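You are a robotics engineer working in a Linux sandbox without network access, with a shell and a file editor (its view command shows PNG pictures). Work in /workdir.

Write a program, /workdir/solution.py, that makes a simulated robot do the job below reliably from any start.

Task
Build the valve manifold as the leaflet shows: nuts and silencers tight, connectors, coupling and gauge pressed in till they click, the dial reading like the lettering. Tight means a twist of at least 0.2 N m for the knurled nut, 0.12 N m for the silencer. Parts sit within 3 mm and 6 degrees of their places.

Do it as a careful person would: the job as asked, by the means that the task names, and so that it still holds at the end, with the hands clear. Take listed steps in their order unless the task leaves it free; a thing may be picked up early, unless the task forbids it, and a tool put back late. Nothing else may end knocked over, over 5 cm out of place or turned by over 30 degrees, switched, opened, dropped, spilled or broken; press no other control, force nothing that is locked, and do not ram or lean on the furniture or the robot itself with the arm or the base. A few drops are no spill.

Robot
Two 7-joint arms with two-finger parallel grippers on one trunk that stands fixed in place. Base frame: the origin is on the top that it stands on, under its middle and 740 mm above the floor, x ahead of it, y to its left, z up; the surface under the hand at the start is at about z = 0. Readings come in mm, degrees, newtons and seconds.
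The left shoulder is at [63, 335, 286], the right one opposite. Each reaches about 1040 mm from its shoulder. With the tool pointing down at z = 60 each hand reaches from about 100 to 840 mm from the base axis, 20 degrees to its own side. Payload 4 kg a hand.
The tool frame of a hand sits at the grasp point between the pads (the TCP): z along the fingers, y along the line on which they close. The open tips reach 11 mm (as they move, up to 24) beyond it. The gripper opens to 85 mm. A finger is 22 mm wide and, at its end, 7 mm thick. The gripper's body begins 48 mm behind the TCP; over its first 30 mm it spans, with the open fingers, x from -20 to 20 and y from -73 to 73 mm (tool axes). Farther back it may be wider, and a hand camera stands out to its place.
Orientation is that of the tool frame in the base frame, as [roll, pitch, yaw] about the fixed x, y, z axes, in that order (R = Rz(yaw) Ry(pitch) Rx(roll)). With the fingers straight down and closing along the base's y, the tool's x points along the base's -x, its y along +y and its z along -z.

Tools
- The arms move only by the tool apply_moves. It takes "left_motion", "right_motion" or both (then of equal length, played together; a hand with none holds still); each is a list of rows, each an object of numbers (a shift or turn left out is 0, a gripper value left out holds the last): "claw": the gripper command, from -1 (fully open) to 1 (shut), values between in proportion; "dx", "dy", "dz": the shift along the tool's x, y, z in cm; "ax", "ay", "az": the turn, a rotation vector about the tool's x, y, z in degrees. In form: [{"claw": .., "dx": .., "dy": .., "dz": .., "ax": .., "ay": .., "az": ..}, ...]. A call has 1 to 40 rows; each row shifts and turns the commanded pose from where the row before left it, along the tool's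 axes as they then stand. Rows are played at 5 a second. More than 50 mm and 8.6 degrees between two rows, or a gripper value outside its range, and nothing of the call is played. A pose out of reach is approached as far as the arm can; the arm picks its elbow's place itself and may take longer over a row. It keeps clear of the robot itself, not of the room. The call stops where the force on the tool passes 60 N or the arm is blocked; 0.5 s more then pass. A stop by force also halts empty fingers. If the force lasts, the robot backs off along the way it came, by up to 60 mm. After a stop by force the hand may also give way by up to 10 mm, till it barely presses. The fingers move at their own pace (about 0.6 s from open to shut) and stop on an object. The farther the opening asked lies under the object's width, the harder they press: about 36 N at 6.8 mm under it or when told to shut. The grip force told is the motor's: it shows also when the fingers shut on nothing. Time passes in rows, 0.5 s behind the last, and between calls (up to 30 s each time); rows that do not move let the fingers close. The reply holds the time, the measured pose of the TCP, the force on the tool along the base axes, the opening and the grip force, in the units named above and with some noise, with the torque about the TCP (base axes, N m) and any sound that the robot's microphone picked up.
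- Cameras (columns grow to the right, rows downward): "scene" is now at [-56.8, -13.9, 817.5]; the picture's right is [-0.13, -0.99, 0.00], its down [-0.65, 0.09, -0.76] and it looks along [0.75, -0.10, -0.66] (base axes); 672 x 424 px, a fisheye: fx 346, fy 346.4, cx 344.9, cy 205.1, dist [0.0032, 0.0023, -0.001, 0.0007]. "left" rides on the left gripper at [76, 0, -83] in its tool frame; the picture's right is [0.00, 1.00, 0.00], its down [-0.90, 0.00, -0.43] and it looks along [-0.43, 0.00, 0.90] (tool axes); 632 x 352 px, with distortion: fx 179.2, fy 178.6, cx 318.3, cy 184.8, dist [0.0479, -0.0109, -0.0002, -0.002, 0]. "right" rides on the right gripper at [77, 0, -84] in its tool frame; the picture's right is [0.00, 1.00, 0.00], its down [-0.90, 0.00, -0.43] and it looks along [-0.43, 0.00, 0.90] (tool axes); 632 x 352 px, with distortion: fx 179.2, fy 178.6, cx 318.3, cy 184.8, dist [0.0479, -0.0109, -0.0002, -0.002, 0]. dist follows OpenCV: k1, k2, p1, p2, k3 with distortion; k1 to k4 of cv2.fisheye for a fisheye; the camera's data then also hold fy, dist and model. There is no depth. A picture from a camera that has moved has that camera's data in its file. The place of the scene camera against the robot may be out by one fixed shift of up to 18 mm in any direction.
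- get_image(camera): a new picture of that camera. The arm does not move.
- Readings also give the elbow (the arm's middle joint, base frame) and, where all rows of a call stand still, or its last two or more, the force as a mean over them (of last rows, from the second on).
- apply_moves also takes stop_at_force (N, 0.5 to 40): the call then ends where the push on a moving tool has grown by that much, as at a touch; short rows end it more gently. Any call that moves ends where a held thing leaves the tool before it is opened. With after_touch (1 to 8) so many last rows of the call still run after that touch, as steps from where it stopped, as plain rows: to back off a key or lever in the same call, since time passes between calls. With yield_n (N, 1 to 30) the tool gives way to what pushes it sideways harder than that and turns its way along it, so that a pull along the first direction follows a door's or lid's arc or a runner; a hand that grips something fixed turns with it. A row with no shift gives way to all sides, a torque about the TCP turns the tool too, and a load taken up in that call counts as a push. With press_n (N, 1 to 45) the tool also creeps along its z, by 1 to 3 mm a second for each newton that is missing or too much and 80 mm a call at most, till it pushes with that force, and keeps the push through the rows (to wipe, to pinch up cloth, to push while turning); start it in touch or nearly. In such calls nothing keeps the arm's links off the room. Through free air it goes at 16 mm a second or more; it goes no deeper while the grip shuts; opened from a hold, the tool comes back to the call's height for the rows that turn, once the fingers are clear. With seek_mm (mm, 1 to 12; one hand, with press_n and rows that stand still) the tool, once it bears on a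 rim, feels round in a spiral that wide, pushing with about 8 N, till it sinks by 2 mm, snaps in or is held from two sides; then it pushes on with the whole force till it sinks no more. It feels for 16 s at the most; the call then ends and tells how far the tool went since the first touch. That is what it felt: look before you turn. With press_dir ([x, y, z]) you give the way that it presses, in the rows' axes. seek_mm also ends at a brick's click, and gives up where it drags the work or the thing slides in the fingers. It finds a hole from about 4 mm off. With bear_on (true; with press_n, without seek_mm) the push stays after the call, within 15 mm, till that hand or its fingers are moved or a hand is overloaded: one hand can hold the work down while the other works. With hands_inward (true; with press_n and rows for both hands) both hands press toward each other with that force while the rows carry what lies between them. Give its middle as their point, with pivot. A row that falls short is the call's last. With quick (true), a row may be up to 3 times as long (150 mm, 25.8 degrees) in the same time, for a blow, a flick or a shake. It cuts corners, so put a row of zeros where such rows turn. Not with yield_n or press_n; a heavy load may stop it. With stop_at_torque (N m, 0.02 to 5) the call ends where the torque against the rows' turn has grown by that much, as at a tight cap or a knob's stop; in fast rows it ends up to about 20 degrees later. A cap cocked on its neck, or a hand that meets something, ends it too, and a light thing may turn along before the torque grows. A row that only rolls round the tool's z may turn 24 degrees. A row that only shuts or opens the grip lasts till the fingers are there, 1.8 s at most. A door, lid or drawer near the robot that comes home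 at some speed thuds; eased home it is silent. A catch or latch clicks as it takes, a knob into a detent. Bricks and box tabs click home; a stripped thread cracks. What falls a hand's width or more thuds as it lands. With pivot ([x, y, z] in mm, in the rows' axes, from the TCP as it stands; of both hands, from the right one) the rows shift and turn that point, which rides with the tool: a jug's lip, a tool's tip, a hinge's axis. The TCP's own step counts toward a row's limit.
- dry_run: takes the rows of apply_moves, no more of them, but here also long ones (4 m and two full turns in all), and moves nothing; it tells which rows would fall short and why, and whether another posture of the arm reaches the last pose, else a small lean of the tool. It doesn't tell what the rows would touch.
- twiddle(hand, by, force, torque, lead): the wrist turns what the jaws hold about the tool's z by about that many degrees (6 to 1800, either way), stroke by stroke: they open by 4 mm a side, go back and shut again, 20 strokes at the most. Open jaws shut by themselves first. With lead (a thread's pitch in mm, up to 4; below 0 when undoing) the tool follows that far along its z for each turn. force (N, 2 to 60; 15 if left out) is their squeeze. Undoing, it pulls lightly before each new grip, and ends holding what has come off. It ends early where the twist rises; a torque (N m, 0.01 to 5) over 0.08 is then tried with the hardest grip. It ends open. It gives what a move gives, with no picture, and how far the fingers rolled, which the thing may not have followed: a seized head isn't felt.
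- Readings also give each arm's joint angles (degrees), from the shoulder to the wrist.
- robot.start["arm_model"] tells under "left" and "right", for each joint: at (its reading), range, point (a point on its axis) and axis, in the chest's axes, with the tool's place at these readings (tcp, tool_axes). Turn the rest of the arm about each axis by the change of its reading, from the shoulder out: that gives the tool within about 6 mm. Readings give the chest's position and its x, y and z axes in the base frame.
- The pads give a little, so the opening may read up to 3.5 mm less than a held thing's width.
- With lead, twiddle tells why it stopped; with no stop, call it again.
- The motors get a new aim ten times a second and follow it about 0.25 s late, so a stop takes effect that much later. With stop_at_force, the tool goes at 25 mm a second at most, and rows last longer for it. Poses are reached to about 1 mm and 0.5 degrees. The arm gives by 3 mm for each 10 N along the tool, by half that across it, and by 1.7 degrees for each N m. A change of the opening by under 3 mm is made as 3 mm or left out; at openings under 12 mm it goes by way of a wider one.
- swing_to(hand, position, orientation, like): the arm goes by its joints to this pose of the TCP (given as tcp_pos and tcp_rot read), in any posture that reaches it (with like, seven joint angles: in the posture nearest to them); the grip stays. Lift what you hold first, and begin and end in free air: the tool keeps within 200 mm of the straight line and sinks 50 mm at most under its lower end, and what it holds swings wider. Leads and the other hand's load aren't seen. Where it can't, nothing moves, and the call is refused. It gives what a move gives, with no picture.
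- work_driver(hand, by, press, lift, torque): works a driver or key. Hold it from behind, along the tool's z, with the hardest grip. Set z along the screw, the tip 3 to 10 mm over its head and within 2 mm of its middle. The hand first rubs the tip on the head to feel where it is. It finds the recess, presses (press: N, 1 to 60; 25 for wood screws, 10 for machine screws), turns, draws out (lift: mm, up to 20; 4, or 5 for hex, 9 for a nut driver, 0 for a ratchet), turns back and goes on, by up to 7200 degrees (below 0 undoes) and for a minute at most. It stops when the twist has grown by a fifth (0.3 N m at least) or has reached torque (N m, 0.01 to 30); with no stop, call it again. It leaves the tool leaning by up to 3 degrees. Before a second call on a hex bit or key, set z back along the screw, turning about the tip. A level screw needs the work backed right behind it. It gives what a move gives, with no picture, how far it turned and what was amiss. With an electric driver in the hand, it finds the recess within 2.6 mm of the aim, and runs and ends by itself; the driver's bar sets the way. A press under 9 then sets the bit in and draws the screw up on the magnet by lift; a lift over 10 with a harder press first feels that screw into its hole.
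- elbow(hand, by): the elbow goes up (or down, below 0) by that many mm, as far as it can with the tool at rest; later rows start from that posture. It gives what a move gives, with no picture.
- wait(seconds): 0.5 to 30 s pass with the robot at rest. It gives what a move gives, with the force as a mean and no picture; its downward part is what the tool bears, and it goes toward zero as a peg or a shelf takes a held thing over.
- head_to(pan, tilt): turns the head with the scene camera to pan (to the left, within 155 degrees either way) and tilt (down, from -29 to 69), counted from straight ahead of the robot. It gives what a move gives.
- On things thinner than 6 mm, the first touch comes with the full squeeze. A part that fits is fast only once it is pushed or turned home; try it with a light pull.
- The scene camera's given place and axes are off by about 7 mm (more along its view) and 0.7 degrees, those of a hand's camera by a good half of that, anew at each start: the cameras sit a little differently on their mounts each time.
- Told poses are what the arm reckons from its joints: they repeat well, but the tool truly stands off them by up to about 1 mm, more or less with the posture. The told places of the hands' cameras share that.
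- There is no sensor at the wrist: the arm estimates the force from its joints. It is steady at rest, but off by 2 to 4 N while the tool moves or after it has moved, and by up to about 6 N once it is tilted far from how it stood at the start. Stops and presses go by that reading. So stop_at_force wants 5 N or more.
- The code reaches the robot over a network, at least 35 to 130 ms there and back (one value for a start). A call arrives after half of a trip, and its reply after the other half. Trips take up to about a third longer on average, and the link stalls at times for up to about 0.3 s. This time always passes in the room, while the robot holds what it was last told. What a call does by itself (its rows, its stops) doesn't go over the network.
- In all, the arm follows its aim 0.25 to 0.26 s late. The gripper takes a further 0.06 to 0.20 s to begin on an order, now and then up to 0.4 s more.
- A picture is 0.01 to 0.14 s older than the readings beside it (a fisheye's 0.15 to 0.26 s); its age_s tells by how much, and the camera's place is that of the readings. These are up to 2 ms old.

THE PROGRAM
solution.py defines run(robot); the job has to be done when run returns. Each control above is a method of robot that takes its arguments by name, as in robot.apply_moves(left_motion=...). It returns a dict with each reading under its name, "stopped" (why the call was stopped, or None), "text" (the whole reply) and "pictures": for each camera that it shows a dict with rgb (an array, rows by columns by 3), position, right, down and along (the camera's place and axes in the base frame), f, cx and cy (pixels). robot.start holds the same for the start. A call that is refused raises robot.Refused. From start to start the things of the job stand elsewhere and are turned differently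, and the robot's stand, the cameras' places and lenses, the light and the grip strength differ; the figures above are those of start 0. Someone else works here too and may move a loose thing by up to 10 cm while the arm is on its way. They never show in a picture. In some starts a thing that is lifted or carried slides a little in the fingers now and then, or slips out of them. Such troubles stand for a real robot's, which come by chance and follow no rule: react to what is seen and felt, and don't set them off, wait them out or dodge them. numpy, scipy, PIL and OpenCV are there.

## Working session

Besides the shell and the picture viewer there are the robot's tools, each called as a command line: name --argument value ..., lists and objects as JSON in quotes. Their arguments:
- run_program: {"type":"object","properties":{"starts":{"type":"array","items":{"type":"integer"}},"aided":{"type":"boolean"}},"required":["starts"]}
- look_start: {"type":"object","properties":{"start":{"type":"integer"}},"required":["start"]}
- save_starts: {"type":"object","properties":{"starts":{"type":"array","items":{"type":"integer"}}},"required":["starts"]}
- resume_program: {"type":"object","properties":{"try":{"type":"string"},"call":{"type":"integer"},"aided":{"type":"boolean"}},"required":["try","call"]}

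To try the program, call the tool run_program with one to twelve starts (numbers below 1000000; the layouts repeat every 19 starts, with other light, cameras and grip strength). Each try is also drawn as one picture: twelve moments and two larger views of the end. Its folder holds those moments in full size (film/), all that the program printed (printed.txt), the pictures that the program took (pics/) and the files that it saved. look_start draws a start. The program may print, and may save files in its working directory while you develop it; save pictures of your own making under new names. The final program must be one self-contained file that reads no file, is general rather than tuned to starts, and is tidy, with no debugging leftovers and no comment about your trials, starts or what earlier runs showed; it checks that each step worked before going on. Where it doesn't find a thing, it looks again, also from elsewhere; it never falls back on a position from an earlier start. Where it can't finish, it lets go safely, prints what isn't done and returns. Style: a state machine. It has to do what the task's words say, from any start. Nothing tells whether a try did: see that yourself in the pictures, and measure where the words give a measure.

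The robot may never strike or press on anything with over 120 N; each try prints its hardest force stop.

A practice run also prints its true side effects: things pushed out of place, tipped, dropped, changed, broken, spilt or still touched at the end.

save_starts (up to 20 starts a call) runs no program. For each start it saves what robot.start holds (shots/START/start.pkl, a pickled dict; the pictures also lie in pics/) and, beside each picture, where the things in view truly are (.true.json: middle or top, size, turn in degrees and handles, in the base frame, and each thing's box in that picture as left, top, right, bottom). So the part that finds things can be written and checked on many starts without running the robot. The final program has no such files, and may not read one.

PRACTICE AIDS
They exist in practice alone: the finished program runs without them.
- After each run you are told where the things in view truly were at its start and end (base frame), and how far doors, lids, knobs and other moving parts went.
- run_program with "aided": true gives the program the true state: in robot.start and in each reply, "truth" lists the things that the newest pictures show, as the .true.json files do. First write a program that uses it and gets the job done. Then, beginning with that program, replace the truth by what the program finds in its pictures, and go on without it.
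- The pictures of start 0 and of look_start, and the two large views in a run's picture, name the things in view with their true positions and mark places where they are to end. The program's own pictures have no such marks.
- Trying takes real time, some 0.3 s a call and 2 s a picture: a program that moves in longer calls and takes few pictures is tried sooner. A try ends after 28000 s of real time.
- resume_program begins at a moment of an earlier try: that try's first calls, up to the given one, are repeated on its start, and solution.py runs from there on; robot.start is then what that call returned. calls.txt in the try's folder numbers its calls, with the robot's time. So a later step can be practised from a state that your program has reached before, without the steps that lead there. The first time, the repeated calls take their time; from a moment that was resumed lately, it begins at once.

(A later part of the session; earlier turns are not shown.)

```bash
cd /workdir; cat src/b_models.py src/c_vision.py
```

```text
# ---------------------------------------------------------------------------
# The things of the job. Every frame has z up and its front toward -y.
# ---------------------------------------------------------------------------

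PLATE_TOP, TRAY_TOP, STUD_TOP = 26., 22., 97.
STUDS = (-58., 0., 58.)
COLUMNS = (-61., 0., 61.)
FORWARD = turn(0, 90)
FLIPPED = turn(0, 180)


def hole(x, y, z, diameter, colour='black'):
    return Mark(shift(x, y, z), diameter / 2, colour)


def rod(low, high, radius, colour, frame=None, sides=20):
    return turned([(low, radius), (high, radius)], colour, frame, sides)


PLATE = Shape([block((-130, 130), (-55, 55), (0, PLATE_TOP), 'metal', corner=1)]
              + [rod(PLATE_TOP, 83, 4.6, 'brass', shift(x, 22), 12) for x in STUDS]
              + [rod(83, STUD_TOP, 3.9, 'brass', shift(x, 22), 12) for x in STUDS]
              + [rod(PLATE_TOP, 36, 2, 'metal', shift(x, 35), 8) for x in STUDS],
              [hole(x, 30, PLATE_TOP, 14) for x in (-111, 111)] + [hole(x, 9, PLATE_TOP, 5) for x in STUDS]
              + [hole(-105, -30, PLATE_TOP, 9.8), hole(105, -30, PLATE_TOP, 12)], spacing=3.5)
TRAY = Shape([block((-88, 88), (-129, 129), (0, TRAY_TOP), 'tray', corner=1)], spacing=6)

SEAL = Shape([block((-16, 16), (-21, 21), (0, 4), 'red', corner=3)],
             [Mark(side @ shift(0, y, 2), d / 2, 'none') for side in (shift(z=2), shift(z=2) @ FLIPPED)
              for y, d in ((0, 10.5), (-13, 6), (13, 6))], spacing=2)
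BODY = Shape([block((-16, 16), (-21, 21), (0, 22), 'blue', corner=1),
              rod(22, 29, 2, 'metal', shift(0, 13), 8), rod(21, 31, 4.6, 'brass', shift(z=12) @ FORWARD, 12)],
             [hole(0, 0, 22, 12.4), Mark(FLIPPED, 6, 'black')], spacing=2)
COIL = Shape([block((-15, 15), (-19, 20), (0, 32), 'black', corner=3),
              block((-14, 14), (-50, -19), (0, 12), 'black', corner=1)],
             [hole(0, 0, 32, 10.5), hole(-6, -35.5, 12, 4.5), hole(6, -35.5, 12, 4.5)], spacing=2)
NUT = Shape([rod(0, 12.5, 12.7, 'metal')], [hole(0, 0, 12.5, 9.7), Mark(FLIPPED, 4.8, 'black')], spacing=2)
CONNECTOR = Shape([block((-12, 12), (-12, 12), (0, 26), 'grey', corner=1.5, bevel=.8),
                   rod(12, 16, 5.5, 'black', shift(z=13.5) @ FORWARD, 12),
                   rod(16, 26, 7.3, 'black', shift(z=13.5) @ FORWARD, 12),
                   rod(26, 27, 3, 'brass', sides=12)]
                  + [rod(-9, 0, 1.5, 'metal', shift(x), 8) for x in (-6, 6)], spacing=2)
SILENCER = Shape([rod(0, 10.7, 11.3, 'brass'), turned([(10.7, 9.8), (35, 5.5)], 'bronze'), rod(-9, 0, 5, 'brass')],
                 spacing=2)
COUPLING = Shape([rod(0, 19.4, 9.2, 'black'), rod(19.4, 23.7, 8.3, 'blue'), rod(-13, 0, 4, 'metal')],
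                 [hole(0, 0, 23.7, 7.8)], spacing=2)
GAUGE = Shape([rod(0, 20, 20, 'black', sides=28), rod(-20, 0, 4, 'brass')], [hole(0, 0, 20, 35, 'white')], spacing=2)


# ---------------------------------------------------------------------------
# Pictures and the fitting of shapes to their edges
# ---------------------------------------------------------------------------

class View:
    """One picture with its camera; mount holds the corrections of the cameras' told poses."""

    def __init__(self, camera, picture, mounts, tools, widths):
        self.camera, self.mounts, self.tools, self.widths = camera, mounts, tools, widths
        self.rgb = np.asarray(picture['rgb'])
        self.rows, self.columns = self.rgb.shape[:2]
        u, _, v = np.linalg.svd(np.c_[picture['right'], picture['down'], picture['along']])
        self.told = pose(picture['position'], u @ v)
        self.focal = vec(picture['f'], picture.get('fy', picture['f']))
        self.centre = vec(picture['cx'], picture['cy'])
        self.dist = np.zeros(5)
        self.dist[:len(picture.get('dist', []))] = picture.get('dist', [])
        self.fisheye = picture.get('model') == 'fisheye'
        self.cache = {}

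    @property
    def pose(self):
        return self.told @ self.mounts[self.camera]

    @property
    def eye(self):
        return self.pose[:3, 3]

    @property
    def tones(self):
        """The picture on a scale that keeps edges between dark faces."""
        if 'tones' not in self.cache:
            self.cache['tones'] = cv2.GaussianBlur(np.sqrt(self.rgb.astype(np.float32) + 8), (0, 0), .6)
        return self.cache['tones']

    def lens(self, Q):
        """Pixels of points given in the camera's own axes."""
        depth = np.maximum(Q[..., 2], 1e-3)
        x, y = Q[..., 0] / depth, Q[..., 1] / depth
        r2 = x * x + y * y
        if self.fisheye:
            r = np.sqrt(r2) + 1e-9
            a = np.arctan(r)
            s = a * np.polyval(np.r_[self.dist[3::-1], 1.], a * a) / r
            return np.stack([x * s, y * s], -1) * self.focal + self.centre
        k1, k2, p1, p2, k3 = self.dist
        r2 = np.minimum(r2, 4.5)
        s = 1 + r2 * (k1 + r2 * (k2 + r2 * k3))
        xy = [x * s + 2 * p1 * x * y + p2 * (r2 + 2 * x * x), y * s + p1 * (r2 + 2 * y * y) + 2 * p2 * x * y]
        return np.stack(xy, -1) * self.focal + self.centre

    def project(self, points):
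        return self.lens(carry(inverse(self.pose), points))

    def rays(self, pixels):
        K = np.array([[self.focal[0], 0, self.centre[0]], [0, self.focal[1], self.centre[1]], [0, 0, 1]])
        pixels = np.asarray(pixels, float).reshape(-1, 1, 2)
        if self.fisheye:
            xy = cv2.fisheye.undistortPoints(pixels, K, self.dist[:4])
        else:
            xy = cv2.undistortPoints(pixels, K, self.dist)
        return unit(np.c_[xy.reshape(-1, 2), np.ones(len(pixels))]) @ self.pose[:3, :3].T

    def on_level(self, pixels, z):
        rays = self.rays(pixels)
        return self.eye + rays * ((z - self.eye[2]) / np.minimum(rays[:, 2:], -1e-3))

    def within(self, pixels, margin=3):
        return ((pixels > margin) & (pixels < vec(self.columns, self.rows) - 1 - margin)).all(-1)

    def hands(self):
        """The two grippers as they stood for this picture."""
        return [(hand_shape(round(self.widths[arm])), self.tools[arm]) for arm in ARMS]


def sample(image, pixels):
    """Bilinear samples of an image at an array of pixels."""
    flat = np.asarray(pixels, np.float32).reshape(-1, 2)
    padded = np.resize(flat, ((len(flat) // 512 + 1) * 512, 2)) if len(flat) else np.zeros((512, 2), np.float32)
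    values = cv2.remap(image, padded.reshape(-1, 512, 2), None, cv2.INTER_LINEAR, borderMode=cv2.BORDER_REPLICATE)
    return values.reshape(len(padded), -1)[:len(flat)].reshape(np.shape(pixels)[:-1] + image.shape[2:])


def hidden(eye, points, bodies, slack=1.):
    """Which of the points lie behind one of the (shape, pose) bodies."""
    result = np.zeros(len(points), bool)
    if not len(points):
        return result
    reach = np.linalg.norm(points - eye, axis=1)
    directions = (points - eye) / reach[:, None]
    for shape, T in bodies:
        to_middle = carry(T, shape.middle) - eye
        along = np.clip(directions @ to_middle, 0, reach)
        near = np.linalg.norm(directions * along[:, None] - to_middle, axis=1) < shape.radius
        near = np.flatnonzero(near & ~result)
        if len(near):
            t, _ = shape.entry(carry(inverse(T), eye), directions[near] @ T[:3, :3])
            result[near] = (t > 0) & (t < reach[near] - slack)
    return result


def visible_edges(view, shape, T, others):
    """Indices of the shape's edge samples that the view shows, and which of them are outlines."""
    eye = carry(inverse(T), view.eye)
    to_eye = unit(eye - shape.points)
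    first, second = (shape.first * to_eye).sum(1), (shape.second * to_eye).sum(1)
    outline = (first > 0) != (second > 0)
    crease = shape.is_crease & (first > 0) & (second > 0)
    keep = np.where(shape.is_mark, first > .25, outline | crease)
    keep &= np.abs((shape.tangents * to_eye).sum(1)) < .95
    index = np.flatnonzero(keep)
    points = carry(T, shape.points[index])
    inside = view.within(view.project(points)) & (points[:, 2] > -1.5)
    index, points = index[inside], points[inside]
    lifted = points + (.25 * (shape.first + shape.second)[index]) @ T[:3, :3].T
    shown = ~hidden(view.eye, lifted, [(shape, T)] + list(others), .5)
    return index[shown], outline[index[shown]]


def find_edges(view, pixels, normals, reach):
    """Offsets along the normals to the likeliest edges of the picture, with their strengths."""
    steps = np.arange(-reach - 1.5, reach + 1.6, .5)
    along = normals[:, ::-1] * vec(1, -1)
    line = pixels[:, None] + steps[None, :, None] * normals[:, None]
    profile = sum(sample(view.tones, line + k * along[:, None]) for k in (-1, 0, 1)) / 3
    slope = np.linalg.norm(profile[:, 2:] - profile[:, :-2], axis=2)
    left, middle, right = slope[:, :-2], slope[:, 1:-1], slope[:, 2:]
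    places = steps[2:-2]
    peak = (middle >= left) & (middle > right) & (middle > .22)
    merit = np.where(peak, np.sqrt(middle) * np.exp(-.5 * (places / (.8 * reach)) ** 2), 0)
    rows, best = np.arange(len(pixels)), merit.argmax(1)
    a, b, c = left[rows, best], middle[rows, best], right[rows, best]
    fine = np.clip(.25 * (a - c) / np.minimum(a - 2 * b + c, -1e-6), -.3, .3)
    return places[best] + fine, np.where(merit[rows, best] > 0, b, 0.)


class Fit:
    """A shape whose pose is sought, in the room or (with a holder) in that hand's tool frame."""

    def __init__(self, shape, T, sigma, holder=None):
        self.shape, self.pose, self.prior, self.holder = shape, T, T, holder
        self.sigma = np.asarray(sigma, float)
        self.match = self.seen = 0.
        self.spread = self.sigma

    def in_room(self, view):
        return view.tools[self.holder] @ self.pose if self.holder else self.pose


def edge_equations(view, fit, index, reach):
    """Residuals in pixels, weights, and derivatives by the shape's pose and by the camera's."""
    shape = fit.shape
    M = inverse(view.pose) @ fit.in_room(view)
    P = shape.points[index]
    Q = carry(M, P)
    pixels = view.lens(Q)
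    J = np.stack([(view.lens(Q + .01 * e) - pixels) / .01 for e in np.eye(3)], -1)
    tangents = np.einsum('nij,nj->ni', J, shape.tangents[index] @ M[:3, :3].T)
    normals = unit(tangents[:, ::-1] * vec(1, -1))
    residual, strength = find_edges(view, pixels, normals, reach)
    by_q = np.einsum('ni,nij->nj', normals, J)
    by_p = by_q @ M[:3, :3]
    by_shape = np.c_[by_p, np.radians(np.cross(P, by_p))]
    by_camera = -np.c_[by_q, np.radians(np.cross(Q, by_q))]
    length = shape.weights[index] * np.minimum(np.linalg.norm(tangents, axis=1), 1.5)
    return residual, length, np.minimum(strength, 1.), by_shape, by_camera


def refine(fits, views, others=(), reaches=(5, 3, 2, 1.5, 1.5), cameras=None):
    """Draws the shapes' edges onto those of the pictures; cameras = {name: sigma} are calibrated along."""
    cameras = cameras or {}
    names = list(cameras)
    size = 6 * (len(fits) + len(names))
    shown = {}
    for step, reach in enumerate(reaches):
        H, g = np.zeros((size, size)), np.zeros(size)
        for i, fit in enumerate(fits):
            matched = total = 0.
            for k, view in enumerate(views):
                if step % 2 == 0:
                    rest = [(f.shape, f.in_room(view)) for f in fits if f is not fit]
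                    rest += list(others) + view.hands()
                    shown[i, k] = visible_edges(view, fit.shape, fit.in_room(view), rest)
                index, outline = shown[i, k]
                if len(index) < 4:
                    continue
                r, length, strength, by_shape, by_camera = edge_equations(view, fit, index, reach)
                length = length * np.where(outline | fit.shape.is_mark[index], 1., .4)
                w = length * strength / (1 + (r / (.35 * reach)) ** 2) ** 2
                matched += (length * (strength > 0) * (np.abs(r) < 1.)).sum()
                total += length.sum()
                slots, J = np.arange(6 * i, 6 * i + 6), by_shape
                if view.camera in cameras:
                    first = 6 * (len(fits) + names.index(view.camera))
                    slots, J = np.r_[slots, first:first + 6], np.c_[by_shape, by_camera]
                H[np.ix_(slots, slots)] += J.T @ (J * w[:, None])
                g[slots] += J.T @ (w * r)
            fit.seen, fit.match = total, matched / max(total, 1e-6)
        pulls = [(offset(f.pose, f.prior), f.sigma) for f in fits]
        pulls += [(offset(views[0].mounts[n], np.eye(4)), np.asarray(cameras[n], float)) for n in names]
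        stiffness = np.concatenate([1 / sigma ** 2 for _, sigma in pulls])
        covariance = np.linalg.inv(H + np.diag(stiffness))
        delta = covariance @ (g + stiffness * np.concatenate([pull for pull, _ in pulls]))
        for i, fit in enumerate(fits):
            fit.pose = nudged(fit.pose, delta[6 * i:6 * i + 6])
            fit.spread = np.sqrt(np.diag(covariance))[6 * i:6 * i + 6]
        for i, name in enumerate(names, len(fits)):
            views[0].mounts[name] = nudged(views[0].mounts[name], delta[6 * i:6 * i + 6])
    return fits
```

```bash
cd /workdir; cat src/d_arms.py src/e_rig.py src/xlib.py src/x16.py src/e7.py
```

```text
# ---------------------------------------------------------------------------
# The robot's own build: gripper, joints, and the parts that stand still
# ---------------------------------------------------------------------------

UPPER_ARM, FOREARM, WRIST = 420.8, 314.4, 309.5
SHOULDERS = {'left': vec(60, 330, 286), 'right': vec(60, -330, 286)}
SENSES = {'left': vec(-1, 1, 1, 1, 1, 1, 1), 'right': vec(1, 1, -1, 1, -1, 1, -1)}
JOINT_LOW, JOINT_HIGH = vec(-175, -126, -175, 2, -175, -117, -175), vec(175, 126, 175, 145, 175, 117, 175)
CAMERA = vec(76, 0, -83)
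PAD_HALF, PAD_LENGTH, FULL_OPENING = 11., 38., 85.
HALF_TURN = np.diag([-1., -1., 1.])


def tip_reach(width):
    """How far the fingertips stand beyond the TCP at this opening."""
    return 11 + .94 * (math.sqrt(57.15 ** 2 - (min(width, FULL_OPENING) / 2 - 4.9) ** 2) - 43.04)


def finger_solids(width):
    tip, y = tip_reach(width), width / 2
    solids = []
    for side in (np.eye(4), turn(2, 180)):
        knuckle = [(y, tip - 38), (y + 14, tip - 37), (y + 31, tip - 44), (y + 32, tip - 52),
                   (62 + y / 7, -64 - y / 2.3), (56 + y / 7, -72 - y / 2.3), (8, -86), (8, -72)]
        solids += [block((-PAD_HALF, PAD_HALF), (y, y + 7), (tip - PAD_LENGTH, tip), 'hand', frame=side),
                   prism([(y + 7, tip - 5), (y + 13.5, tip - 9), (y + 13.5, tip - 40), (y + 7, tip - 40)],
                         (-10, 10), 'hand', side),
                   prism(knuckle, (-15, 15), 'hand', side)]
    return solids + [prism([(-20, -48), (20, -48), (40, -80), (-40, -80)], (-20, 20), 'hand')]


@functools.lru_cache(maxsize=None)
def hand_shape(width):
    return Shape(finger_solids(width), spacing=4)


@functools.lru_cache(maxsize=None)
def finger_points(width):
    """Points over the fingers, their links and the palm."""
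    shape = hand_shape(width)
    return np.concatenate([shape.corners, shape.points, shape.skin[0]])


def balls(radius, *centres):
    return [(*centre, radius) for centre in centres]


HAND_BALLS = np.array(
    balls(22, *[(0, y, -82) for y in (-22, 0, 22)])
    + balls(41, *[(0, 0, z) for z in range(-118, -260, -22)])
    + balls(13, *[(-45, y, z) for y in (-8, 8) for z in (-91, -109)])
    + balls(13, *[(x, y, z) for x, z in ((72, -91), (88, -98), (80, -106), (64, -102)) for y in (-6, 6)])
    + balls(10, (52, 0, -110), (42, 0, -116))
    + balls(21, *[(x, y, -151) for x in (46, 68) for y in (-25, 0, 25)])
    + balls(50, (0, 0, -280)) + balls(66, (0, 0, -WRIST)), float)


@functools.lru_cache(maxsize=None)
def finger_balls(width):
    """A few balls that hold the fingers, for paths through free air."""
    tip, y = tip_reach(width), width / 2
    return np.array([ball for s in (-1, 1) for ball in
                     balls(14, (0, s * (y + 6), tip - 9), (0, s * (y + 6), tip - 27))
                     + balls(21, (0, s * (y + 16), tip - 49), (0, s * 50, -76))] + balls(26, (0, 0, -68)), float)


TRUNK = Shape([rod(0, 25, 52, 'robot'), block((-40, 76), (-27, 27), (60, 108), 'robot'), rod(0, 100, 36, 'robot'),
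               Solid([[(x + dx, y, z) for x, y in ((25, 25), (-25, 25), (-25, -25), (25, -25))]
                      for dx, z in ((-15, 100), (-85, 850))], 'robot')]
              + [rod(0, 340, 52, 'robot', shift(*SHOULDERS[arm][:2]), 12) for arm in ARMS], spacing=20)


def joint_turn(axis, degrees):
    return turn(axis, degrees)[:3, :3]


def forward(arm, joints):
    """Elbow, wrist and tool pose at these joint angles."""
    a = SENSES[arm] * joints
    R = joint_turn(2, a[0]) @ joint_turn(1, a[1])
    elbow = SHOULDERS[arm] + UPPER_ARM * R[:, 2]
    R = R @ joint_turn(2, a[2]) @ joint_turn(1, a[3])
    wrist = elbow + FOREARM * R[:, 2]
    R = R @ joint_turn(2, a[4]) @ joint_turn(1, a[5]) @ joint_turn(2, a[6]) @ HALF_TURN
    return elbow, wrist, pose(wrist + WRIST * R[:, 2], R)


def stretch(arm, T):
    """Distance from the shoulder to the wrist."""
    return float(np.linalg.norm(T[:3, 3] - WRIST * T[:3, 2] - SHOULDERS[arm]))


def joints_for(arm, T, swivel=0., slack=1.5):
    """Joint angles for a tool pose with the elbow up and swivelled sideways, or None."""
    reach = T[:3, 3] - WRIST * T[:3, 2] - SHOULDERS[arm]
    length = math.sqrt(reach @ reach)
    if not 200 < length < UPPER_ARM + FOREARM - 8 or math.hypot(*reach[:2]) < 80:
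        return None
    line = reach / length
    along = (UPPER_ARM ** 2 - FOREARM ** 2 + length ** 2) / (2 * length)
    upward = unit(UP - line[2] * line)
    sideways = unit(vec(-line[1], line[0], 0))
    elbow = along * line + math.sqrt(UPPER_ARM ** 2 - along ** 2) * (
        math.cos(math.radians(swivel)) * upward + math.sin(math.radians(swivel)) * sideways)
    sign = 1. if elbow[:2] @ line[:2] >= 0 else -1.
    a = np.zeros(7)
    a[0] = math.degrees(math.atan2(sign * elbow[1], sign * elbow[0]))
    a[1] = sign * math.degrees(math.acos(min(elbow[2] / UPPER_ARM, 1.)))
    R = joint_turn(2, a[0]) @ joint_turn(1, a[1])
    x, y, z = (reach - elbow) @ R / FOREARM
    a[2], a[3] = math.degrees(math.atan2(y, x)), math.degrees(math.acos(min(z, 1.)))
    M = (R @ joint_turn(2, a[2]) @ joint_turn(1, a[3])).T @ T[:3, :3] @ HALF_TURN
    a[4:] = np.degrees([math.atan2(M[1, 2], M[0, 2]), math.acos(min(M[2, 2], 1.)), math.atan2(M[2, 1], -M[2, 0])])
    if abs(a[4]) > 110:
        a[4:] = wrap(a[4] + 180), -a[5], wrap(a[6] + 180)
    joints = SENSES[arm] * a
    return joints if (joints > JOINT_LOW + slack).all() and (joints < JOINT_HIGH - slack).all() else None


def link_balls(arm, joints):
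    """Balls that hold the upper arm and the forearm."""
    elbow, wrist, _ = forward(arm, joints)
    upper = SHOULDERS[arm] + np.linspace(.35, 1, 6)[:, None] * (elbow - SHOULDERS[arm])
    lower = elbow + np.linspace(.15, .85, 5)[:, None] * (wrist - elbow)
    return np.r_[np.c_[upper, np.full(6, 64.)], np.c_[lower, np.full(5, 56.)]]


# ---------------------------------------------------------------------------
# The link to the robot
# ---------------------------------------------------------------------------

STILL = {'dz': 0.}


def claw(width):
    return float(np.clip(1 - 2 * width / FULL_OPENING, -1, 1))


def row(delta):
    """A row of apply_moves from a shift in millimetres and a rotation vector."""
    return dict(zip(('dx', 'dy', 'dz', 'ax', 'ay', 'az'), map(float, np.r_[delta[:3] / 10, delta[3:]])))


class Rig:
    """Keeps the newest readings and the commanded tool poses."""

    def __init__(self, robot):
        self.robot, self.readings = robot, dict(robot.start)
        self.mounts = {camera: np.eye(4) for camera in ARMS + ('scene',)}
        self.aims = {arm: self.tool(arm) for arm in ARMS}

    def call(self, control, **arguments):
        reply = getattr(self.robot, control)(**arguments)
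        self.readings.update(reply)
        return reply

    def tool(self, arm):
        angles = self.readings[arm + '_tcp_rot']
        return pose(self.readings[arm + '_tcp_pos'], Rotation.from_euler('xyz', angles, degrees=True).as_matrix())

    def joints(self, arm):
        return np.array(self.readings[arm + '_joint angles'], float)

    def width(self, arm):
        return float(self.readings[arm + '_gripper_width'])

    def force(self, arm):
        return np.array(self.readings[arm + '_wrist_force'], float)

    def look(self, camera):
        picture = self.robot.get_image(camera=camera)['pictures'][camera]
        return View(camera, picture, self.mounts, {arm: self.tool(arm) for arm in ARMS},
                    {arm: self.width(arm) for arm in ARMS})

    def play(self, arm, rows, **guards):
        return self.call('apply_moves', **{arm + '_motion': rows}, **guards)

    def rows_to(self, arm, goal, step):
        start = self.aims[arm]
        distance, angle = gap(start, goal)
        count = max(math.ceil(distance / step), math.ceil(angle / 8), 1)
        stations = [blend(start, goal, k / count) for k in range(count + 1)]
        return [row(offset(a, b)) for a, b in zip(stations, stations[1:])]

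    def move(self, arm, goal, step=45., settle=False, **guards):
        """A straight move; tells whether it ran to its end."""
        rows = self.rows_to(arm, goal, step) + [STILL] * settle
        for first in range(0, len(rows), 40):
            if self.play(arm, rows[first:first + 40], **guards)['stopped']:
                self.aims[arm] = self.tool(arm)
                return False
        self.aims[arm] = goal
        return True

    def swing(self, arm, goal, joints):
        angles = Rotation.from_matrix(goal[:3, :3]).as_euler('xyz', degrees=True)
        reply = self.call('swing_to', hand=arm, position=goal[:3, 3].tolist(), orientation=angles.tolist(),
                          like=joints.tolist())
        self.aims[arm] = self.tool(arm) if reply['stopped'] else goal
        return not reply['stopped']

    def grip(self, arm, width):
        self.play(arm, [{'claw': claw(width)}])
        return self.width(arm)

import pickle, time
np.set_printoptions(precision=2, suppress=True, linewidth=170)
SHOTS = []
def keep(rig, v, tag):
    d = {k: x for k, x in rig.readings.items() if k not in ('pictures', 'arm_model', 'truth')}
    d.update(cam=v.camera, tag=tag, pic=v.picture); SHOTS.append(d); return v
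def snap(rig, cam, tag=''):
    picture = rig.robot.get_image(camera=cam)['pictures'][cam]
    v = View(cam, picture, rig.mounts, {arm: rig.tool(arm) for arm in ARMS}, {arm: rig.width(arm) for arm in ARMS}); v.picture = picture
    return keep(rig, v, tag)
def save(): pickle.dump(SHOTS, open('shots.pkl', 'wb'))
def st(rig, h):
    l = rig.readings
    ex = ' | '.join(x for x in l['text'].split('\n') if not x.startswith(('left_', 'right_', 'chest', 'head pan', 'time', 'stopped in', 'stopped:')) and 'joints allow' not in x)
    return f"t{l['time']:.1f} p{l[h+'_tcp_pos']} F{l[h+'_wrist_force']} w{l[h+'_gripper_width']} g{l[h+'_grasp_force']} st:{str(l['stopped'])[:75]} {ex[:260]}"
def down(yaw=0, pitch=0): return turn(2, yaw) @ turn(1, -pitch) @ turn(1, 180)
def go(rig, h, T):
    q = joints_for(h, T)
    if q is None: print('no ik', T[:3, 3]); q = rig.joints(h)
    rig.swing(h, T, q)
def aimcam(target, dist, yaw, pitch, ang=15):
    T = down(yaw, pitch); d = T[:3, :3] @ vec(-math.sin(math.radians(ang)), 0, math.cos(math.radians(ang)))
    return moved(T, vec(*target) - d * dist - T[:3, :3] @ CAMERA)
def mkhold(z, width, depth, yaw, pitch=0, side=0):
    return shift(z=z) @ down(yaw, pitch) @ shift(side, 0, depth - tip_reach(width))
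def desc(T): return f"p{np.round(T[:3,3],2)} yaw{heading(T):.2f} tilt{angle_between(T[:3,2],UP):.2f}"

M16 = {'left': [[0.999992, -0.002127, -0.003427, -0.400764], [0.002124, 0.999997, -0.000984, 0.842326], [0.003429, 0.000977, 0.999994, 0.349572], [0.0, 0.0, 0.0, 1.0]], 'right': [[0.999996, -0.002532, 0.001589, -1.835207], [0.002533, 0.999996, -0.000897, -1.704984], [-0.001587, 0.000901, 0.999998, 0.839259], [0.0, 0.0, 0.0, 1.0]], 'scene': [[1.0, 0.0, 0.0, 0.0], [0.0, 1.0, 0.0, 0.0], [0.0, 0.0, 1.0, 0.0], [0.0, 0.0, 0.0, 1.0]]}

def run(robot):
    try: main(robot)
    finally: save()
def main(robot):
    rig = Rig(robot); rig.mounts.update({k: np.array(v) for k, v in M16.items()})
    A = flat_pose(306, 339, -108) @ shift(0, 24); B = flat_pose(297, -324, -86) @ shift(.5, 41.8)
    S = {'plate': flat_pose(235.5, 35.8, -106.55)}; built = []
    PARK = {'left': moved(down(70), (130, 540, 360)), 'right': moved(down(110), (200, -560, 360))}
    def fetch(h, name, shape, T, G, width):
        o = 'left' if h == 'right' else 'right'; s = 1 if h == 'right' else -1
        go(rig, h, moved(T @ G, (0, 0, 150))); rig.grip(h, width + 22)
        rig.move(h, T @ G @ shift(z=-45), settle=True)
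        v = snap(rig, h, name + ' pre'); f = Fit(shape, T, (3, 3, .5, 1, 1, 3)); refine([f], [v])
        print(name, 'fit', offset(T, f.pose), round(f.match, 2)); T = flat_pose(*f.pose[:2, 3], heading(f.pose) if name in ('seal', 'body', 'coil', 'conn') else heading(T), T[2, 3])
        rig.move(h, T @ G, step=15, settle=True); G = inverse(T) @ rig.tool(h); rig.grip(h, 0); print(' grip', st(rig, h))
        rig.move(h, moved(rig.aims[h], (0, 0, 30)), step=10); rig.move(h, moved(rig.aims[h], (0, 0, 120)), settle=True)
        v = snap(rig, h, name + ' held'); f = Fit(shape, inverse(G), (2, 2, 2, 3, 3, 3), h); refine([f], [v]); print(' in hand', offset(inverse(G), f.pose), round(f.match, 2), f.spread)
        c = vec(300, -s * 40, 270)
        go(rig, o, aimcam(c + (0, 0, -30), 170, -s * 90, 85, 0))
        for yaw, pitch in ((170 * s, 0), (s * 90, 60)):
            go(rig, h, moved(down(yaw, pitch), c)); rig.play(h, [STILL]); snap(rig, o, name + ' shown')
        go(rig, o, PARK[o])
        return G
    def above(h, name, shape, seat, G, lift):
        go(rig, h, moved(S['plate'] @ seat @ G, (0, 0, lift + 80)))
        rig.move(h, moved(S['plate'] @ seat @ G, (0, 0, lift + 8)), settle=True)
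        v = snap(rig, h, name + ' over'); f = Fit(PLATE, S['plate'], (2, 2, .3, .1, .1, 1)); g = Fit(shape, inverse(G), (2, 2, 2, 3, 3, 3), h)
        refine([f, g], [v], [(s, S['plate'] @ T) for s, T in built]); print(' plate', desc(f.pose), round(f.match, 2), 'in hand', offset(inverse(G), g.pose), round(g.match, 2)); S['plate'] = f.pose
        goal = f.pose @ seat @ G
        rig.move(h, moved(goal, (0, 0, lift + 3)), settle=True)
        return goal
    def leave(h, name, shape, seat, width):
        rig.grip(h, width + 12); rig.move(h, moved(rig.aims[h], (0, 0, 70)), step=20, settle=True)
        v = snap(rig, h, name + ' left'); f = Fit(PLATE, S['plate'], (2, 2, .3, .1, .1, 1)); g = Fit(shape, S['plate'] @ seat, (2, 2, 3, 3, 3, 3))
        refine([f, g], [v], [(s, S['plate'] @ T) for s, T in built]); print(' after', desc(f.pose), offset(f.pose @ seat, g.pose), round(g.match, 2))
        built.append((shape, seat)); rig.move(h, moved(rig.aims[h], (0, 0, 80)))
    def lower(h, goal, dz, force=8, step=5):
        rig.move(h, moved(goal, (0, 0, dz)), step=step, stop_at_force=force); print(' lower', rig.tool(h)[:3, 3] - goal[:3, 3], st(rig, h))
    def press(h, goal, n, rows=5):
        rig.play(h, [STILL] * rows, press_n=n); rig.aims[h] = rig.tool(h); print(' press', n, rig.tool(h)[:3, 3] - goal[:3, 3], st(rig, h))
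    go(rig, 'right', PARK['right'])
    h = 'left'
    for name, shape, T, G, w, z, lift, dz in (('seal', SEAL, A @ shift(61, -98.5, 29), mkhold(2, 32, 2, -90, 25, -8), 32, 26, 71, 2.5), ('body', BODY, A @ shift(61, -18.5, 22), mkhold(11, 32, 4, -90, 8), 32, 30, 67, -2), ('coil', COIL, A @ shift(61, 89.5, 22), mkhold(16, 30, 6, -90), 30, 52, 45, -2)):
        G = fetch(h, name, shape, T, G, w); seat = shift(0, 22, z)
        goal = above(h, name, shape, seat, G, lift); lower(h, goal, dz); leave(h, name, shape, seat, w)
    G = fetch(h, 'nut', NUT, B @ shift(-61, -105, 22), mkhold(6, 25, 4, -90, 0), 25); seat = shift(0, 22, 84)
    goal = above(h, 'nut', NUT, seat, G, 13); lower(h, goal, -2, 6, 3); snap(rig, h, 'nut on')
    for k in range(3):
        r = rig.call('twiddle', hand=h, by=1800, force=15, lead=1.25, torque=.3); print(' twiddle', rig.tool(h)[:3, 3] - goal[:3, 3], st(rig, h), rig.joints(h)); rig.aims[h] = rig.tool(h)
        if r['stopped']: break
    leave(h, 'nut', NUT, seat, 25); go(rig, h, PARK[h]); h = 'right'
    for name, shape, T, G, w, seat, lift in (('conn', CONNECTOR, B @ shift(-61, -32, 22), mkhold(13, 24, 7, -90), 24, shift(0, -13.5, 64), 9), ('gauge', GAUGE, B @ shift(0, 99, 22), mkhold(10, 40, 7, -90), 40, shift(-105, -30, 26), 22), ('coupling', COUPLING, B @ shift(60, 33, 22), mkhold(10, 18, 6, -90), 18, shift(105, -30, 26), 14)):
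        G = fetch(h, name, shape, T, G, w)
        goal = above(h, name, shape, seat, G, lift); lower(h, goal, -2, 6, 3)
        for n in (8, 14, 20, 28): press(h, goal, n)
        leave(h, name, shape, seat, w)
    c = S['plate'][:3, 3] + (0, 0, 50)
    for yaw, pitch in ((170, 30), (90, 35), (-20, 35)):
        go(rig, h, aimcam(c, 230, yaw, pitch)); rig.play(h, [STILL]); snap(rig, h, 'end')
```

```bash
cd /workdir; cat tmp/dev.py tmp/showshots.py tmp/c3.py tmp/o2.py
```

```text
import sys,pickle,time,glob,os
import numpy as np
np.set_printoptions(precision=2,suppress=True,linewidth=170)
for f in sorted(glob.glob('/workdir/src/[a-h]_*.py')): exec(compile(open(f).read(),f,'exec'))
def rpy(a): return Rotation.from_euler('xyz',a,degrees=True).as_matrix()
def mkview(s,mounts):
    return View(s['cam'],s['pic'],mounts,{a:pose(s[a+'_tcp_pos'],rpy(s[a+'_tcp_rot'])) for a in ARMS},{a:s[a+'_gripper_width'] for a in ARMS})
def load(run,mounts=None):
    if not os.path.isdir(f'/workdir/runs/{run}'): run=os.path.basename(glob.glob(f'/workdir/runs/{run}_*')[0])
    S=pickle.load(open(f'/workdir/runs/{run}/shots.pkl','rb'))
    mounts=mounts or {c:np.eye(4) for c in ('left','right','scene')}
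    V=[mkview(s,mounts) for s in S]
    for v,s in zip(V,S): v.tag=s['tag']; v.raw=s
    return V,mounts
def overlay(view,bodies,sc=3,box=None,others=(),gain=1.,pad=25,dots=True):
    im=view.rgb[:,:,::-1]
    if gain!=1: im=(255*(im/255.)**(1/gain)).astype(np.uint8)
    pts=[]
    for i,(sh,T) in enumerate(bodies):
        idx,o=visible_edges(view,sh,T,[b for j,b in enumerate(bodies) if j!=i]+list(others)+view.hands())
        pts.append(view.project(carry(T,sh.points[idx])))
    pts=np.concatenate(pts) if pts else np.zeros((0,2))
    if box=='auto':
        if len(pts)==0: box=(0,0,40,40)
        else:
            a=np.maximum(pts.min(0)-pad,0).astype(int); b=np.minimum(pts.max(0)+pad,[view.columns,view.rows]).astype(int); box=(a[0],a[1],b[0],b[1])
    x0,y0,x1,y1=box or (0,0,view.columns,view.rows)
    if sc>20: sc=sc/max(x1-x0,y1-y0)
    im=cv2.resize(np.ascontiguousarray(im[y0:y1,x0:x1]),None,fx=sc,fy=sc,interpolation=cv2.INTER_CUBIC)
    if dots:
      for p in pts:
        c=((p-[x0,y0]+.5)*sc-.5); cv2.circle(im,(int(round(c[0])),int(round(c[1]))),1 if sc>2.5 else 0,(0,255,0),-1)
    return im
def tile(ims,cols,out='/workdir/tmp/m.png',labels=None):
    h=max(i.shape[0] for i in ims); w=max(i.shape[1] for i in ims)
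    M=np.zeros((-(-len(ims)//cols)*h,cols*w,3),np.uint8)
    for k,i in enumerate(ims):
        r,c=divmod(k,cols); M[r*h:r*h+i.shape[0],c*w:c*w+i.shape[1]]=i
        if labels: cv2.putText(M,str(labels[k]),(c*w+3,r*h+14),0,.5,(0,255,255),1)
    cv2.imwrite(out,M)
def ortho(view,T,xr,yr,sc,grid=5,gain=1.):
    xs=np.arange(xr[0],xr[1],1/sc); ys=np.arange(yr[1],yr[0],-1/sc)
    X,Y=np.meshgrid(xs,ys); uv=view.project(carry(T,np.stack([X,Y,0*X],-1))).astype(np.float32)
    im=cv2.remap(np.ascontiguousarray(view.rgb[:,:,::-1]),uv[...,0],uv[...,1],cv2.INTER_CUBIC)
    if gain!=1: im=(255*(im/255.)**(1/gain)).astype(np.uint8)
    if grid:
        for x in np.arange(np.ceil(xr[0]/grid)*grid,xr[1],grid):
            for y in np.arange(np.ceil(yr[0]/grid)*grid,yr[1],grid):
                c=(int(round((x-xr[0])*sc)),int(round((yr[1]-y)*sc)))
                cv2.drawMarker(im,c,(0,0,255) if x==0 or y==0 else (0,255,0),cv2.MARKER_CROSS,5 if x%(2*grid)==0 and y%(2*grid)==0 else 2,1)
    return im
def desc(T): return f"p{np.round(T[:3,3],2)} yaw{heading(T):.2f} tilt{angle_between(T[:3,2],UP):.2f}"
def fitdims(build,dims,poses,views,others=(),free=None,sigma=(3,3,3,2,2,2),its=4,reach=(3,2,1.5,1.5),holder=None,prior=2.):
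    """joint fit of named dims and poses; build(dims)->Shape with a huge spacing-independent sample layout"""
    dims=dict(dims); free=free or list(dims)
    fits=[Fit(None,T,sigma,holder) for T in poses]; d0=dict(dims)
    for it in range(its):
        sh=build(dims)
        for f in fits: f.shape=sh
        alt=[]
        for k in free:
            d=dict(dims); d[k]+=1e-4; s2=build(d)
            if len(s2.points)!=len(sh.points): d[k]-=2e-4; s2=build(d); alt.append((sh.points-s2.points)/1e-4 if len(s2.points)==len(sh.points) else 0*sh.points)
            else: alt.append((s2.points-sh.points)/1e-4)
        n=len(free)+6*len(fits); H=np.zeros((n,n)); g=np.zeros(n); rs=[]
        for i,f in enumerate(fits):
            for v in views:
                idx,o=visible_edges(v,sh,f.in_room(v),[(sh,q.in_room(v)) for q in fits if q is not f]+list(others)+v.hands())
                if len(idx)<4: continue
                r,l,s,Js,Jc=edge_equations(v,f,idx,reach[min(it,len(reach)-1)])
                w=l*s/(1+(r/.6)**2)**2*np.where(o|sh.is_mark[idx],1,.4); rs.append(r[s>0])
                J=np.zeros((len(idx),n)); J[:,:len(free)]=np.stack([(a[idx]*Js[:,:3]).sum(1) for a in alt],1); J[:,len(free)+6*i:len(free)+6*i+6]=Js
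                H+=J.T@(J*w[:,None]); g+=J.T@(w*r)
        st=np.r_[np.full(len(free),1/prior**2),np.tile(1/np.array(sigma,float)**2,len(fits))]
        pull=np.r_[[d0[k]-dims[k] for k in free],np.concatenate([offset(f.pose,f.prior) for f in fits])]
        C=np.linalg.inv(H+np.diag(st)); dl=C@(g+st*pull)
        for j,k in enumerate(free): dims[k]+=dl[j]
        for i,f in enumerate(fits): f.pose=nudged(f.pose,dl[len(free)+6*i:len(free)+6*i+6])
    print(' '.join(f'{k}={dims[k]:.2f}({np.sqrt(C[j,j]):.2f})' for j,k in enumerate(free)),'| med r',np.median(np.abs(np.concatenate(rs))).round(2))
    for f in fits: print('   ',desc(f.pose))
    return build(dims),[f.pose for f in fits],dims
import sys,pickle,cv2,numpy as np
# showshots.py run out cols scale idx... [flip]
run,out,cols,sc=sys.argv[1],sys.argv[2],int(sys.argv[3]),float(sys.argv[4])
S=pickle.load(open(f'runs/{run}/shots.pkl','rb'))
args=sys.argv[5:]
flip='flip' in args
crop=[a for a in args if a.startswith('crop=')]
idx=[]
for a in args:
    if a=='flip' or a.startswith('crop='): continue
    if '-' in a: b,c=a.split('-'); idx+=list(range(int(b),int(c)+1))
    else: idx.append(int(a))
ims=[]
for i in idx:
    im=S[i]['pic']['rgb'][:,:,::-1]
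    if crop:
        x0,y0,x1,y1=map(int,crop[0][5:].split(',')); im=im[y0:y1,x0:x1]
    if flip: im=im[::-1,::-1]
    im=cv2.resize(np.ascontiguousarray(im),None,fx=sc,fy=sc,interpolation=cv2.INTER_CUBIC)
    cv2.putText(im,f"{i} {S[i]['tag']}",(4,16),0,0.55,(0,255,255),1); ims.append(im)
h=max(i.shape[0] for i in ims); w=max(i.shape[1] for i in ims)
rows=(len(ims)+cols-1)//cols
M=np.zeros((rows*h,cols*w,3),np.uint8)
for k,i in enumerate(ims):
    r,c=divmod(k,cols); M[r*h:r*h+i.shape[0],c*w:c*w+i.shape[1]]=i
cv2.imwrite(out,M)
exec(open('/workdir/tmp/dev.py').read())
V,M=load('004',pickle.load(open('tmp/m004.pkl','rb')))
A=flat_pose(306,339,-108)@shift(1.5,24); B=flat_pose(297,-324,-86)@shift(2,40)
VA=[V[i] for i in (16,17,22)]; VB=V[23:30]
def seal(d): return Shape([block((-d['w'],d['w']),(d['y0'],d['y1']),(0,4),'red',corner=3)],[spot(0,0,4,d['d']),spot(0,d['ya'],4,d['da']),spot(0,d['yb'],4,d['db'])],spacing=1.5)
sS,pS,_=fitdims(seal,dict(w=16,y0=-21,y1=21,d=11,ya=13,da=6,yb=-13,db=6),[A@shift(x,-98.5,29) for x in(-61,0,61)],VA,its=12,reach=(4,3,2,1.5))
FR=turn(0,90)
def body(d): return Shape([block((-d['w'],d['w']),(d['y0'],d['y1']),(0,d['h']),'blue',corner=1.5),turned([(d['h'],2),(d['hp'],2)],'steel',shift(0,d['yp'])),turned([(0,d['r']),(d['l'],d['r'])],'brass',shift(0,d['y0'],d['zc'])@FR)],[spot(0,0,d['h'],d['d'])],spacing=1.5)
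sB,pB,_=fitdims(body,dict(w=16,y0=-21,y1=21,h=22,hp=29,yp=12,r=5,l=10,zc=11,d=12),[A@shift(x,-18.5,22) for x in(-61,0,61)],VA,its=12,reach=(4,3,2,1.5),sigma=(3,3,.3,2,2,2))
def coil(d): return Shape([block((-d['w'],d['w']),(d['y0'],d['y1']),(0,d['h']),'black',corner=3),block((-d['w2'],d['w2']),(d['y2'],d['y0']),(0,d['h2']),'black',corner=1.5)],[spot(0,0,d['h'],d['d'])]+[spot(s*d['px'],d['py'],d['h2'],d['pd']) for s in (-1,1)],spacing=1.5)
sC,pC,_=fitdims(coil,dict(w=15,y0=-19,y1=21,h=32,w2=14,y2=-49,h2=12,d=11,px=6,py=-35,pd=5),[A@shift(x,89.5,22) for x in(-61,0,61)],VA,its=12,reach=(5,4,3,2,1.5),sigma=(3,3,.3,2,2,2))
PA=[(sS,p) for p in pS]+[(sB,p) for p in pB]+[(sC,p) for p in pC]
def tray(d): return Shape([block((-d['w'],d['w']),(-d['l'],d['l']),(0,d['h']),'tray',corner=3)],spacing=4)
sT,pT,_=fitdims(tray,dict(w=88,l=128,h=22),[A],VA,PA,its=12,reach=(6,4,3,2,1.5),sigma=(3,3,.3,1,1,2))
for s,p in PA: print(desc(inverse(pT[0])@p))
def nut(d): return Shape([turned([(0,d['r']),(d['h'],d['r'])],'steel')],[spot(0,0,d['h'],d['d'])],spacing=1.5)
sN,pN,_=fitdims(nut,dict(r=12.5,h=11,d=8),[B@shift(x,-105.5,22) for x in(-61,0,61)],VB,its=12,reach=(4,3,2,1.5),sigma=(3,3,.3,2,2,2))
def conn(d): return Shape([block((-d['w'],d['w']),(-d['l'],d['l']),(0,d['h']),'grey',corner=2,bevel=.8),turned([(0,d['r0']),(d['l0'],d['r0'])],'black',shift(0,-d['l'],d['zc'])@FR),turned([(d['l0'],d['r']),(d['l1'],d['r'])],'black',shift(0,-d['l'],d['zc'])@FR),turned([(d['h'],3),(d['h']+1,3)],'amber',shift(0,d['ly']))],spacing=1.5)
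sK,pK,_=fitdims(conn,dict(w=12,l=12,h=26,r0=6,l0=4,r=7,l1=12,zc=13,ly=0),[B@shift(x,-32.5,22) for x in(-61,0,61)],VB,its=12,reach=(5,4,3,2,1.5),sigma=(3,3,.3,2,2,2))
def sil(d): return Shape([turned([(0,d['r']),(d['h'],d['r'])],'brass'),turned([(d['h'],d['r1']),(d['h2'],d['r2'])],'bronze')],spacing=1.5)
sL,pL,_=fitdims(sil,dict(r=11.3,h=10,r1=9,r2=6,h2=34),[B@shift(0,32,22)],VB,its=12,reach=(5,4,3,2,1.5),sigma=(3,3,.3,2,2,2))
def cpl(d): return Shape([turned([(0,d['r']),(d['h'],d['r'])],'black'),turned([(d['h'],d['r1']),(d['h2'],d['r1'])],'blue')],[spot(0,0,d['h2'],d['d'])],spacing=1.5)
sP,pP,_=fitdims(cpl,dict(r=9,h=20,r1=8.5,h2=26,d=8),[B@shift(58,32,22)],VB,its=12,reach=(5,4,3,2,1.5),sigma=(3,3,.3,2,2,2))
def gau(d): return Shape([turned([(d['h0'],d['r']),(d['h'],d['r'])],'black')],[spot(0,0,d['h'],d['d'])],spacing=1.5)
sG,pG,_=fitdims(gau,dict(r=20,h0=0,h=20,d=36),[B@shift(0,98,22)],VB,its=12,reach=(6,5,4,3,2,1.5),sigma=(3,3,.3,2,2,2),prior=4)
PB=[(sN,p) for p in pN]+[(sK,p) for p in pK]+[(sL,pL[0]),(sP,pP[0]),(sG,pG[0])]
def trayb(d): return Shape([block((-d['w'],d['w']),(-d['l'],d['l']),(0,d['h']),'tray',corner=3)],[spot(d['x'],d['y'],d['h'],d['d'])],spacing=4)
sU,pU,_=fitdims(trayb,dict(w=88,l=128,h=22,x=-61,y=32,d=13),[B],VB,PB,its=12,reach=(6,4,3,2,1.5),sigma=(3,3,.3,1,1,2))
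for s,p in PB: print(desc(inverse(pU[0])@p))
tile([overlay(V[i],P,980,'auto',gain=1.5,pad=8) for i,P in ((17,PA),(22,PA),(26,PB),(29,PB))],2)
exec(open('/workdir/tmp/dev.py').read())
def startviews(i):
    s=pickle.load(open(f'/workdir/shots/{i}/start.pkl','rb')); M={c:np.eye(4) for c in ('left','right','scene')}
    return [mkview(dict(s,cam=c,pic=s['pictures'][c]),M) for c in ('scene','left','right')]
ims=[]
for i in (15,18,6,7,3,9):
    v=startviews(i)[0]
    ims.append(ortho(v,np.eye(4),(-200,1100),(-1000,1000),.42,grid=100))
tile(ims,3,labels=(15,18,6,7,3,9))
```

```bash
cd /workdir; cat tmp/c1.py tmp/c2.py; python tmp/showshots.py 010_start16 tmp/m.png 3 2.6 2 3 8 9 14 15 crop=200,70,440,290; cat runs/010_start16/printed.txt | cut -c1-260
```

```text
exec(open('/workdir/tmp/dev.py').read())
V,M=load('004')
T=flat_pose(235,35,-106.6)
for arm,vs in (('left',V[:8]),('right',V[8:16])):
    f=Fit(PLATE,T,[5,5,5,1,1,3]); t=time.time()
    refine([f],vs,reaches=(8,6,4,3,2,1.5,1.5,1.5),cameras={arm:[4,4,4,.5,.5,.5]})
    print(arm,desc(f.pose),f.match,f.spread,offset(np.eye(4),M[arm]),time.time()-t)
    for v in vs:
        g=Fit(PLATE,f.pose,[5,5,5,1,1,3]); refine([g],[v],reaches=(2,1.5,1.5)); print('   ',offset(f.pose,g.pose),round(g.match,2))
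def build(d):
    PT=25
    return Shape([block((-130-d['ex'],130+d['ex']),(-55-d['ex'],55+d['ex']),(d['z0'],PT),'alu',corner=1)]
   + [turned([(PT,d['r']),(d['h1'],d['r'])],'brass',shift(x*d['p'],d['sy'])) for x in (-1,0,1)]
   + [turned([(d['h1'],d['r2']),(d['h2'],d['r2'])],'brass',shift(x*d['p'],d['sy'])) for x in (-1,0,1)]
   + [turned([(PT,d['rp']),(d['hp'],d['rp'])],'steel',shift(x*d['p'],d['py'])) for x in (-1,0,1)],
   [spot(x*d['vx'],d['vy'],PT,d['vd']) for x in (-1,1)]+[spot(d['gx'],d['gy'],PT,d['gd']),spot(d['ax'],d['ay'],PT,d['ad'])]+[spot(x*d['p'],d['hy'],PT,d['hd']) for x in (-1,0,1)],spacing=3)
d=dict(ex=0,z0=0,r=5,h1=83,r2=4,h2=97,p=58,sy=22,rp=2,hp=35,py=35,vx=111,vy=30,vd=14,gx=-105,gy=-30,gd=10,ax=105,ay=-30,ad=12,hy=9,hd=6)
for vs in (V[:8],V[8:16]):
    sh,P,d2=fitdims(build,d,[f.pose],vs,its=5)
pickle.dump(M,open('tmp/m004.pkl','wb'))
tile([overlay(V[i],[(sh,P[0])],950,'auto',pad=8) for i in (8,12)],2)
exec(open('/workdir/tmp/dev.py').read())
V,M=load('004')
PT=26
PLATE=Shape([block((-130,130),(-55,55),(0,PT),'alu',corner=1)]
   + [turned([(PT,4.6),(83,4.6)],'brass',shift(x,22)) for x in (-58,0,58)]+ [turned([(83,3.9),(97,3.9)],'brass',shift(x,22)) for x in (-58,0,58)],
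   [spot(x,30,PT,14) for x in (-111,111)]+[spot(-105,-30,PT,9.8),spot(105,-30,PT,12)]+[spot(x,9,PT,5) for x in (-58,0,58)],spacing=3)
for arm,vs in (('left',V[:8]),('right',V[8:16])):
    f=Fit(PLATE,flat_pose(235,35,-106.6),[5,5,.5,1,1,3])
    refine([f],vs,reaches=(8,6,4,3,2,1.5,1.5,1.5),cameras={arm:[4,4,4,.5,.5,.5]})
    print(arm,desc(f.pose),offset(np.eye(4),M[arm]))
pickle.dump(M,open('tmp/m004.pkl','wb'))
A=flat_pose(306,339,-108); B=flat_pose(297,-324,-86)
ims=[ortho(V[18],A@shift(z=25),(-110,110),(-125,155),3,10,1.5),ortho(V[25],B@shift(z=25),(-110,110),(-110,170),3,10,1.3),ortho(V[24],B@shift(z=25),(-110,110),(-110,170),3,10,1.3)]
tile(ims,3)
seal fit [-0.43  0.95 -0.35  0.74  0.02  0.36] 0.93
 grip t21.6 p[219.0, 303.7, 53.7] F[-0.4, 0.0, 1.8] w31.9 g37.6 st:None 
 in hand [-0.82 -2.35 -0.9  -0.25  1.68 -0.46] 0.79 [0.21 0.88 0.55 0.62 1.48 0.85]
no ik [300.   -40.05 323.29]
 plate p[234.76  35.7    0.13] yaw-106.54 tilt0.01 0.82 in hand [-0.59 -2.81 -1.37  0.36  2.42  0.14] 0.93
 lower [ 0.87 -0.34  3.47] t55.3 p[258.3, 28.8, 54.3] F[2.8, -1.7, -0.2] w31.9 g37.9 st:stopped in row 15 (left hand): the force on the tool changed by as much as  
 after p[234.42  35.77   0.32] yaw-106.54 tilt0.04 [-0.28 -0.64 -0.73  0.59  0.19 -0.23] 0.97
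body fit [-0.61 -0.14 -0.38 -0.2  -0.1   0.79] 0.88
 grip t67.0 p[294.9, 279.1, 51.7] F[0.4, 0.2, 1.4] w31.9 g37.9 st:None 
 in hand [-0.39 -1.72 -3.35  0.4  -0.05  0.05] 0.89 [0.3  0.42 0.41 0.5  0.74 0.57]
no ik [300.   -40.05 323.29]
 plate p[234.98  35.69   0.13] yaw-106.60 tilt0.02 0.9 in hand [-0.22 -1.68 -2.9   1.29 -0.31 -0.02] 0.88
 lower [ 0.06 -0.04  2.08] t101.1 p[258.4, 28.6, 61.8] F[0.2, 1.7, 2.7] w31.9 g37.9 st:stopped in row 15 (left hand): the force on the tool changed by as much as  
 after p[234.93  35.82   0.19] yaw-106.62 tilt0.02 [-0.42 -1.34 -2.62  0.38 -0.21 -0.28] 0.94
coil fit [-1.5   0.26 -0.29  0.16 -0.22  0.64] 0.83
 grip t112.8 p[395.9, 247.2, 55.2] F[-1.0, 1.3, 0.5] w29.9 g37.8 st:None 
 in hand [-0.33  0.41 -1.43  1.53 -0.05  0.07] 0.52 [0.3  0.41 0.68 0.6  0.71 0.5 ]
no ik [300.   -40.05 323.29]
 plate p[235.33  35.85   0.16] yaw-106.62 tilt0.02 0.93 in hand [ 0.14  0.48 -1.42  2.14 -0.21  0.07] 0.52
 lower [ 0.67 -0.71  4.05] t146.0 p[257.0, 28.9, 89.5] F[0.9, 0.1, 2.0] w29.9 g37.3 st:stopped in row 10 (left hand): the force on the tool changed by as much as  
 after p[235.36  35.63   0.08] yaw-106.62 tilt0.01 [-0.08 -0.66 -2.53 -1.1   0.11 -0.17] 0.97
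nut fit [-1.78 -1.06  0.13 -0.05  0.02  0.06] 0.87
 grip t158.3 p[228.5, -266.5, 47.4] F[1.3, 0.2, 1.9] w24.9 g38.2 st:None 
 in hand [-0.54  0.41  0.35 -0.52  0.69 -0.15] 0.91 [0.29 0.64 0.76 1.34 1.99 2.76]
no ik [300.   -40.05 323.29]
Traceback (most recent call last):
  File "solution.py", line 777, in run
    try: main(robot)
         ~~~~^^^^^^^
  File "solution.py", line 821, in main
    G = fetch(h, 'nut', NUT, B @ shift(-61, -105, 22), mkhold(6, 25, 4, -90, 0), 25); seat = shift(0, 22, 84)
  File "solution.py", line 794, in fetch
    go(rig, o, aimcam(c + (0, 0, -30), 170, -s * 90, 85, 0))
    ~~^^^^^^^^^^^^^^^^^^^^^^^^^^^^^^^^^^^^^^^^^^^^^^^^^^^^^^
  File "solution.py", line 766, in go
    rig.swing(h, T, q)
    ~~~~~~~~~^^^^^^^^^
  File "solution.py", line 738, in swing
    reply = self.call('swing_to', hand=arm, position=goal[:3, 3].tolist(), orientation=angles.tolist(),
  File "solution.py", line 694, in call
    reply = getattr(self.robot, control)(**arguments)
Refused: it found no way there; nothing moved
```

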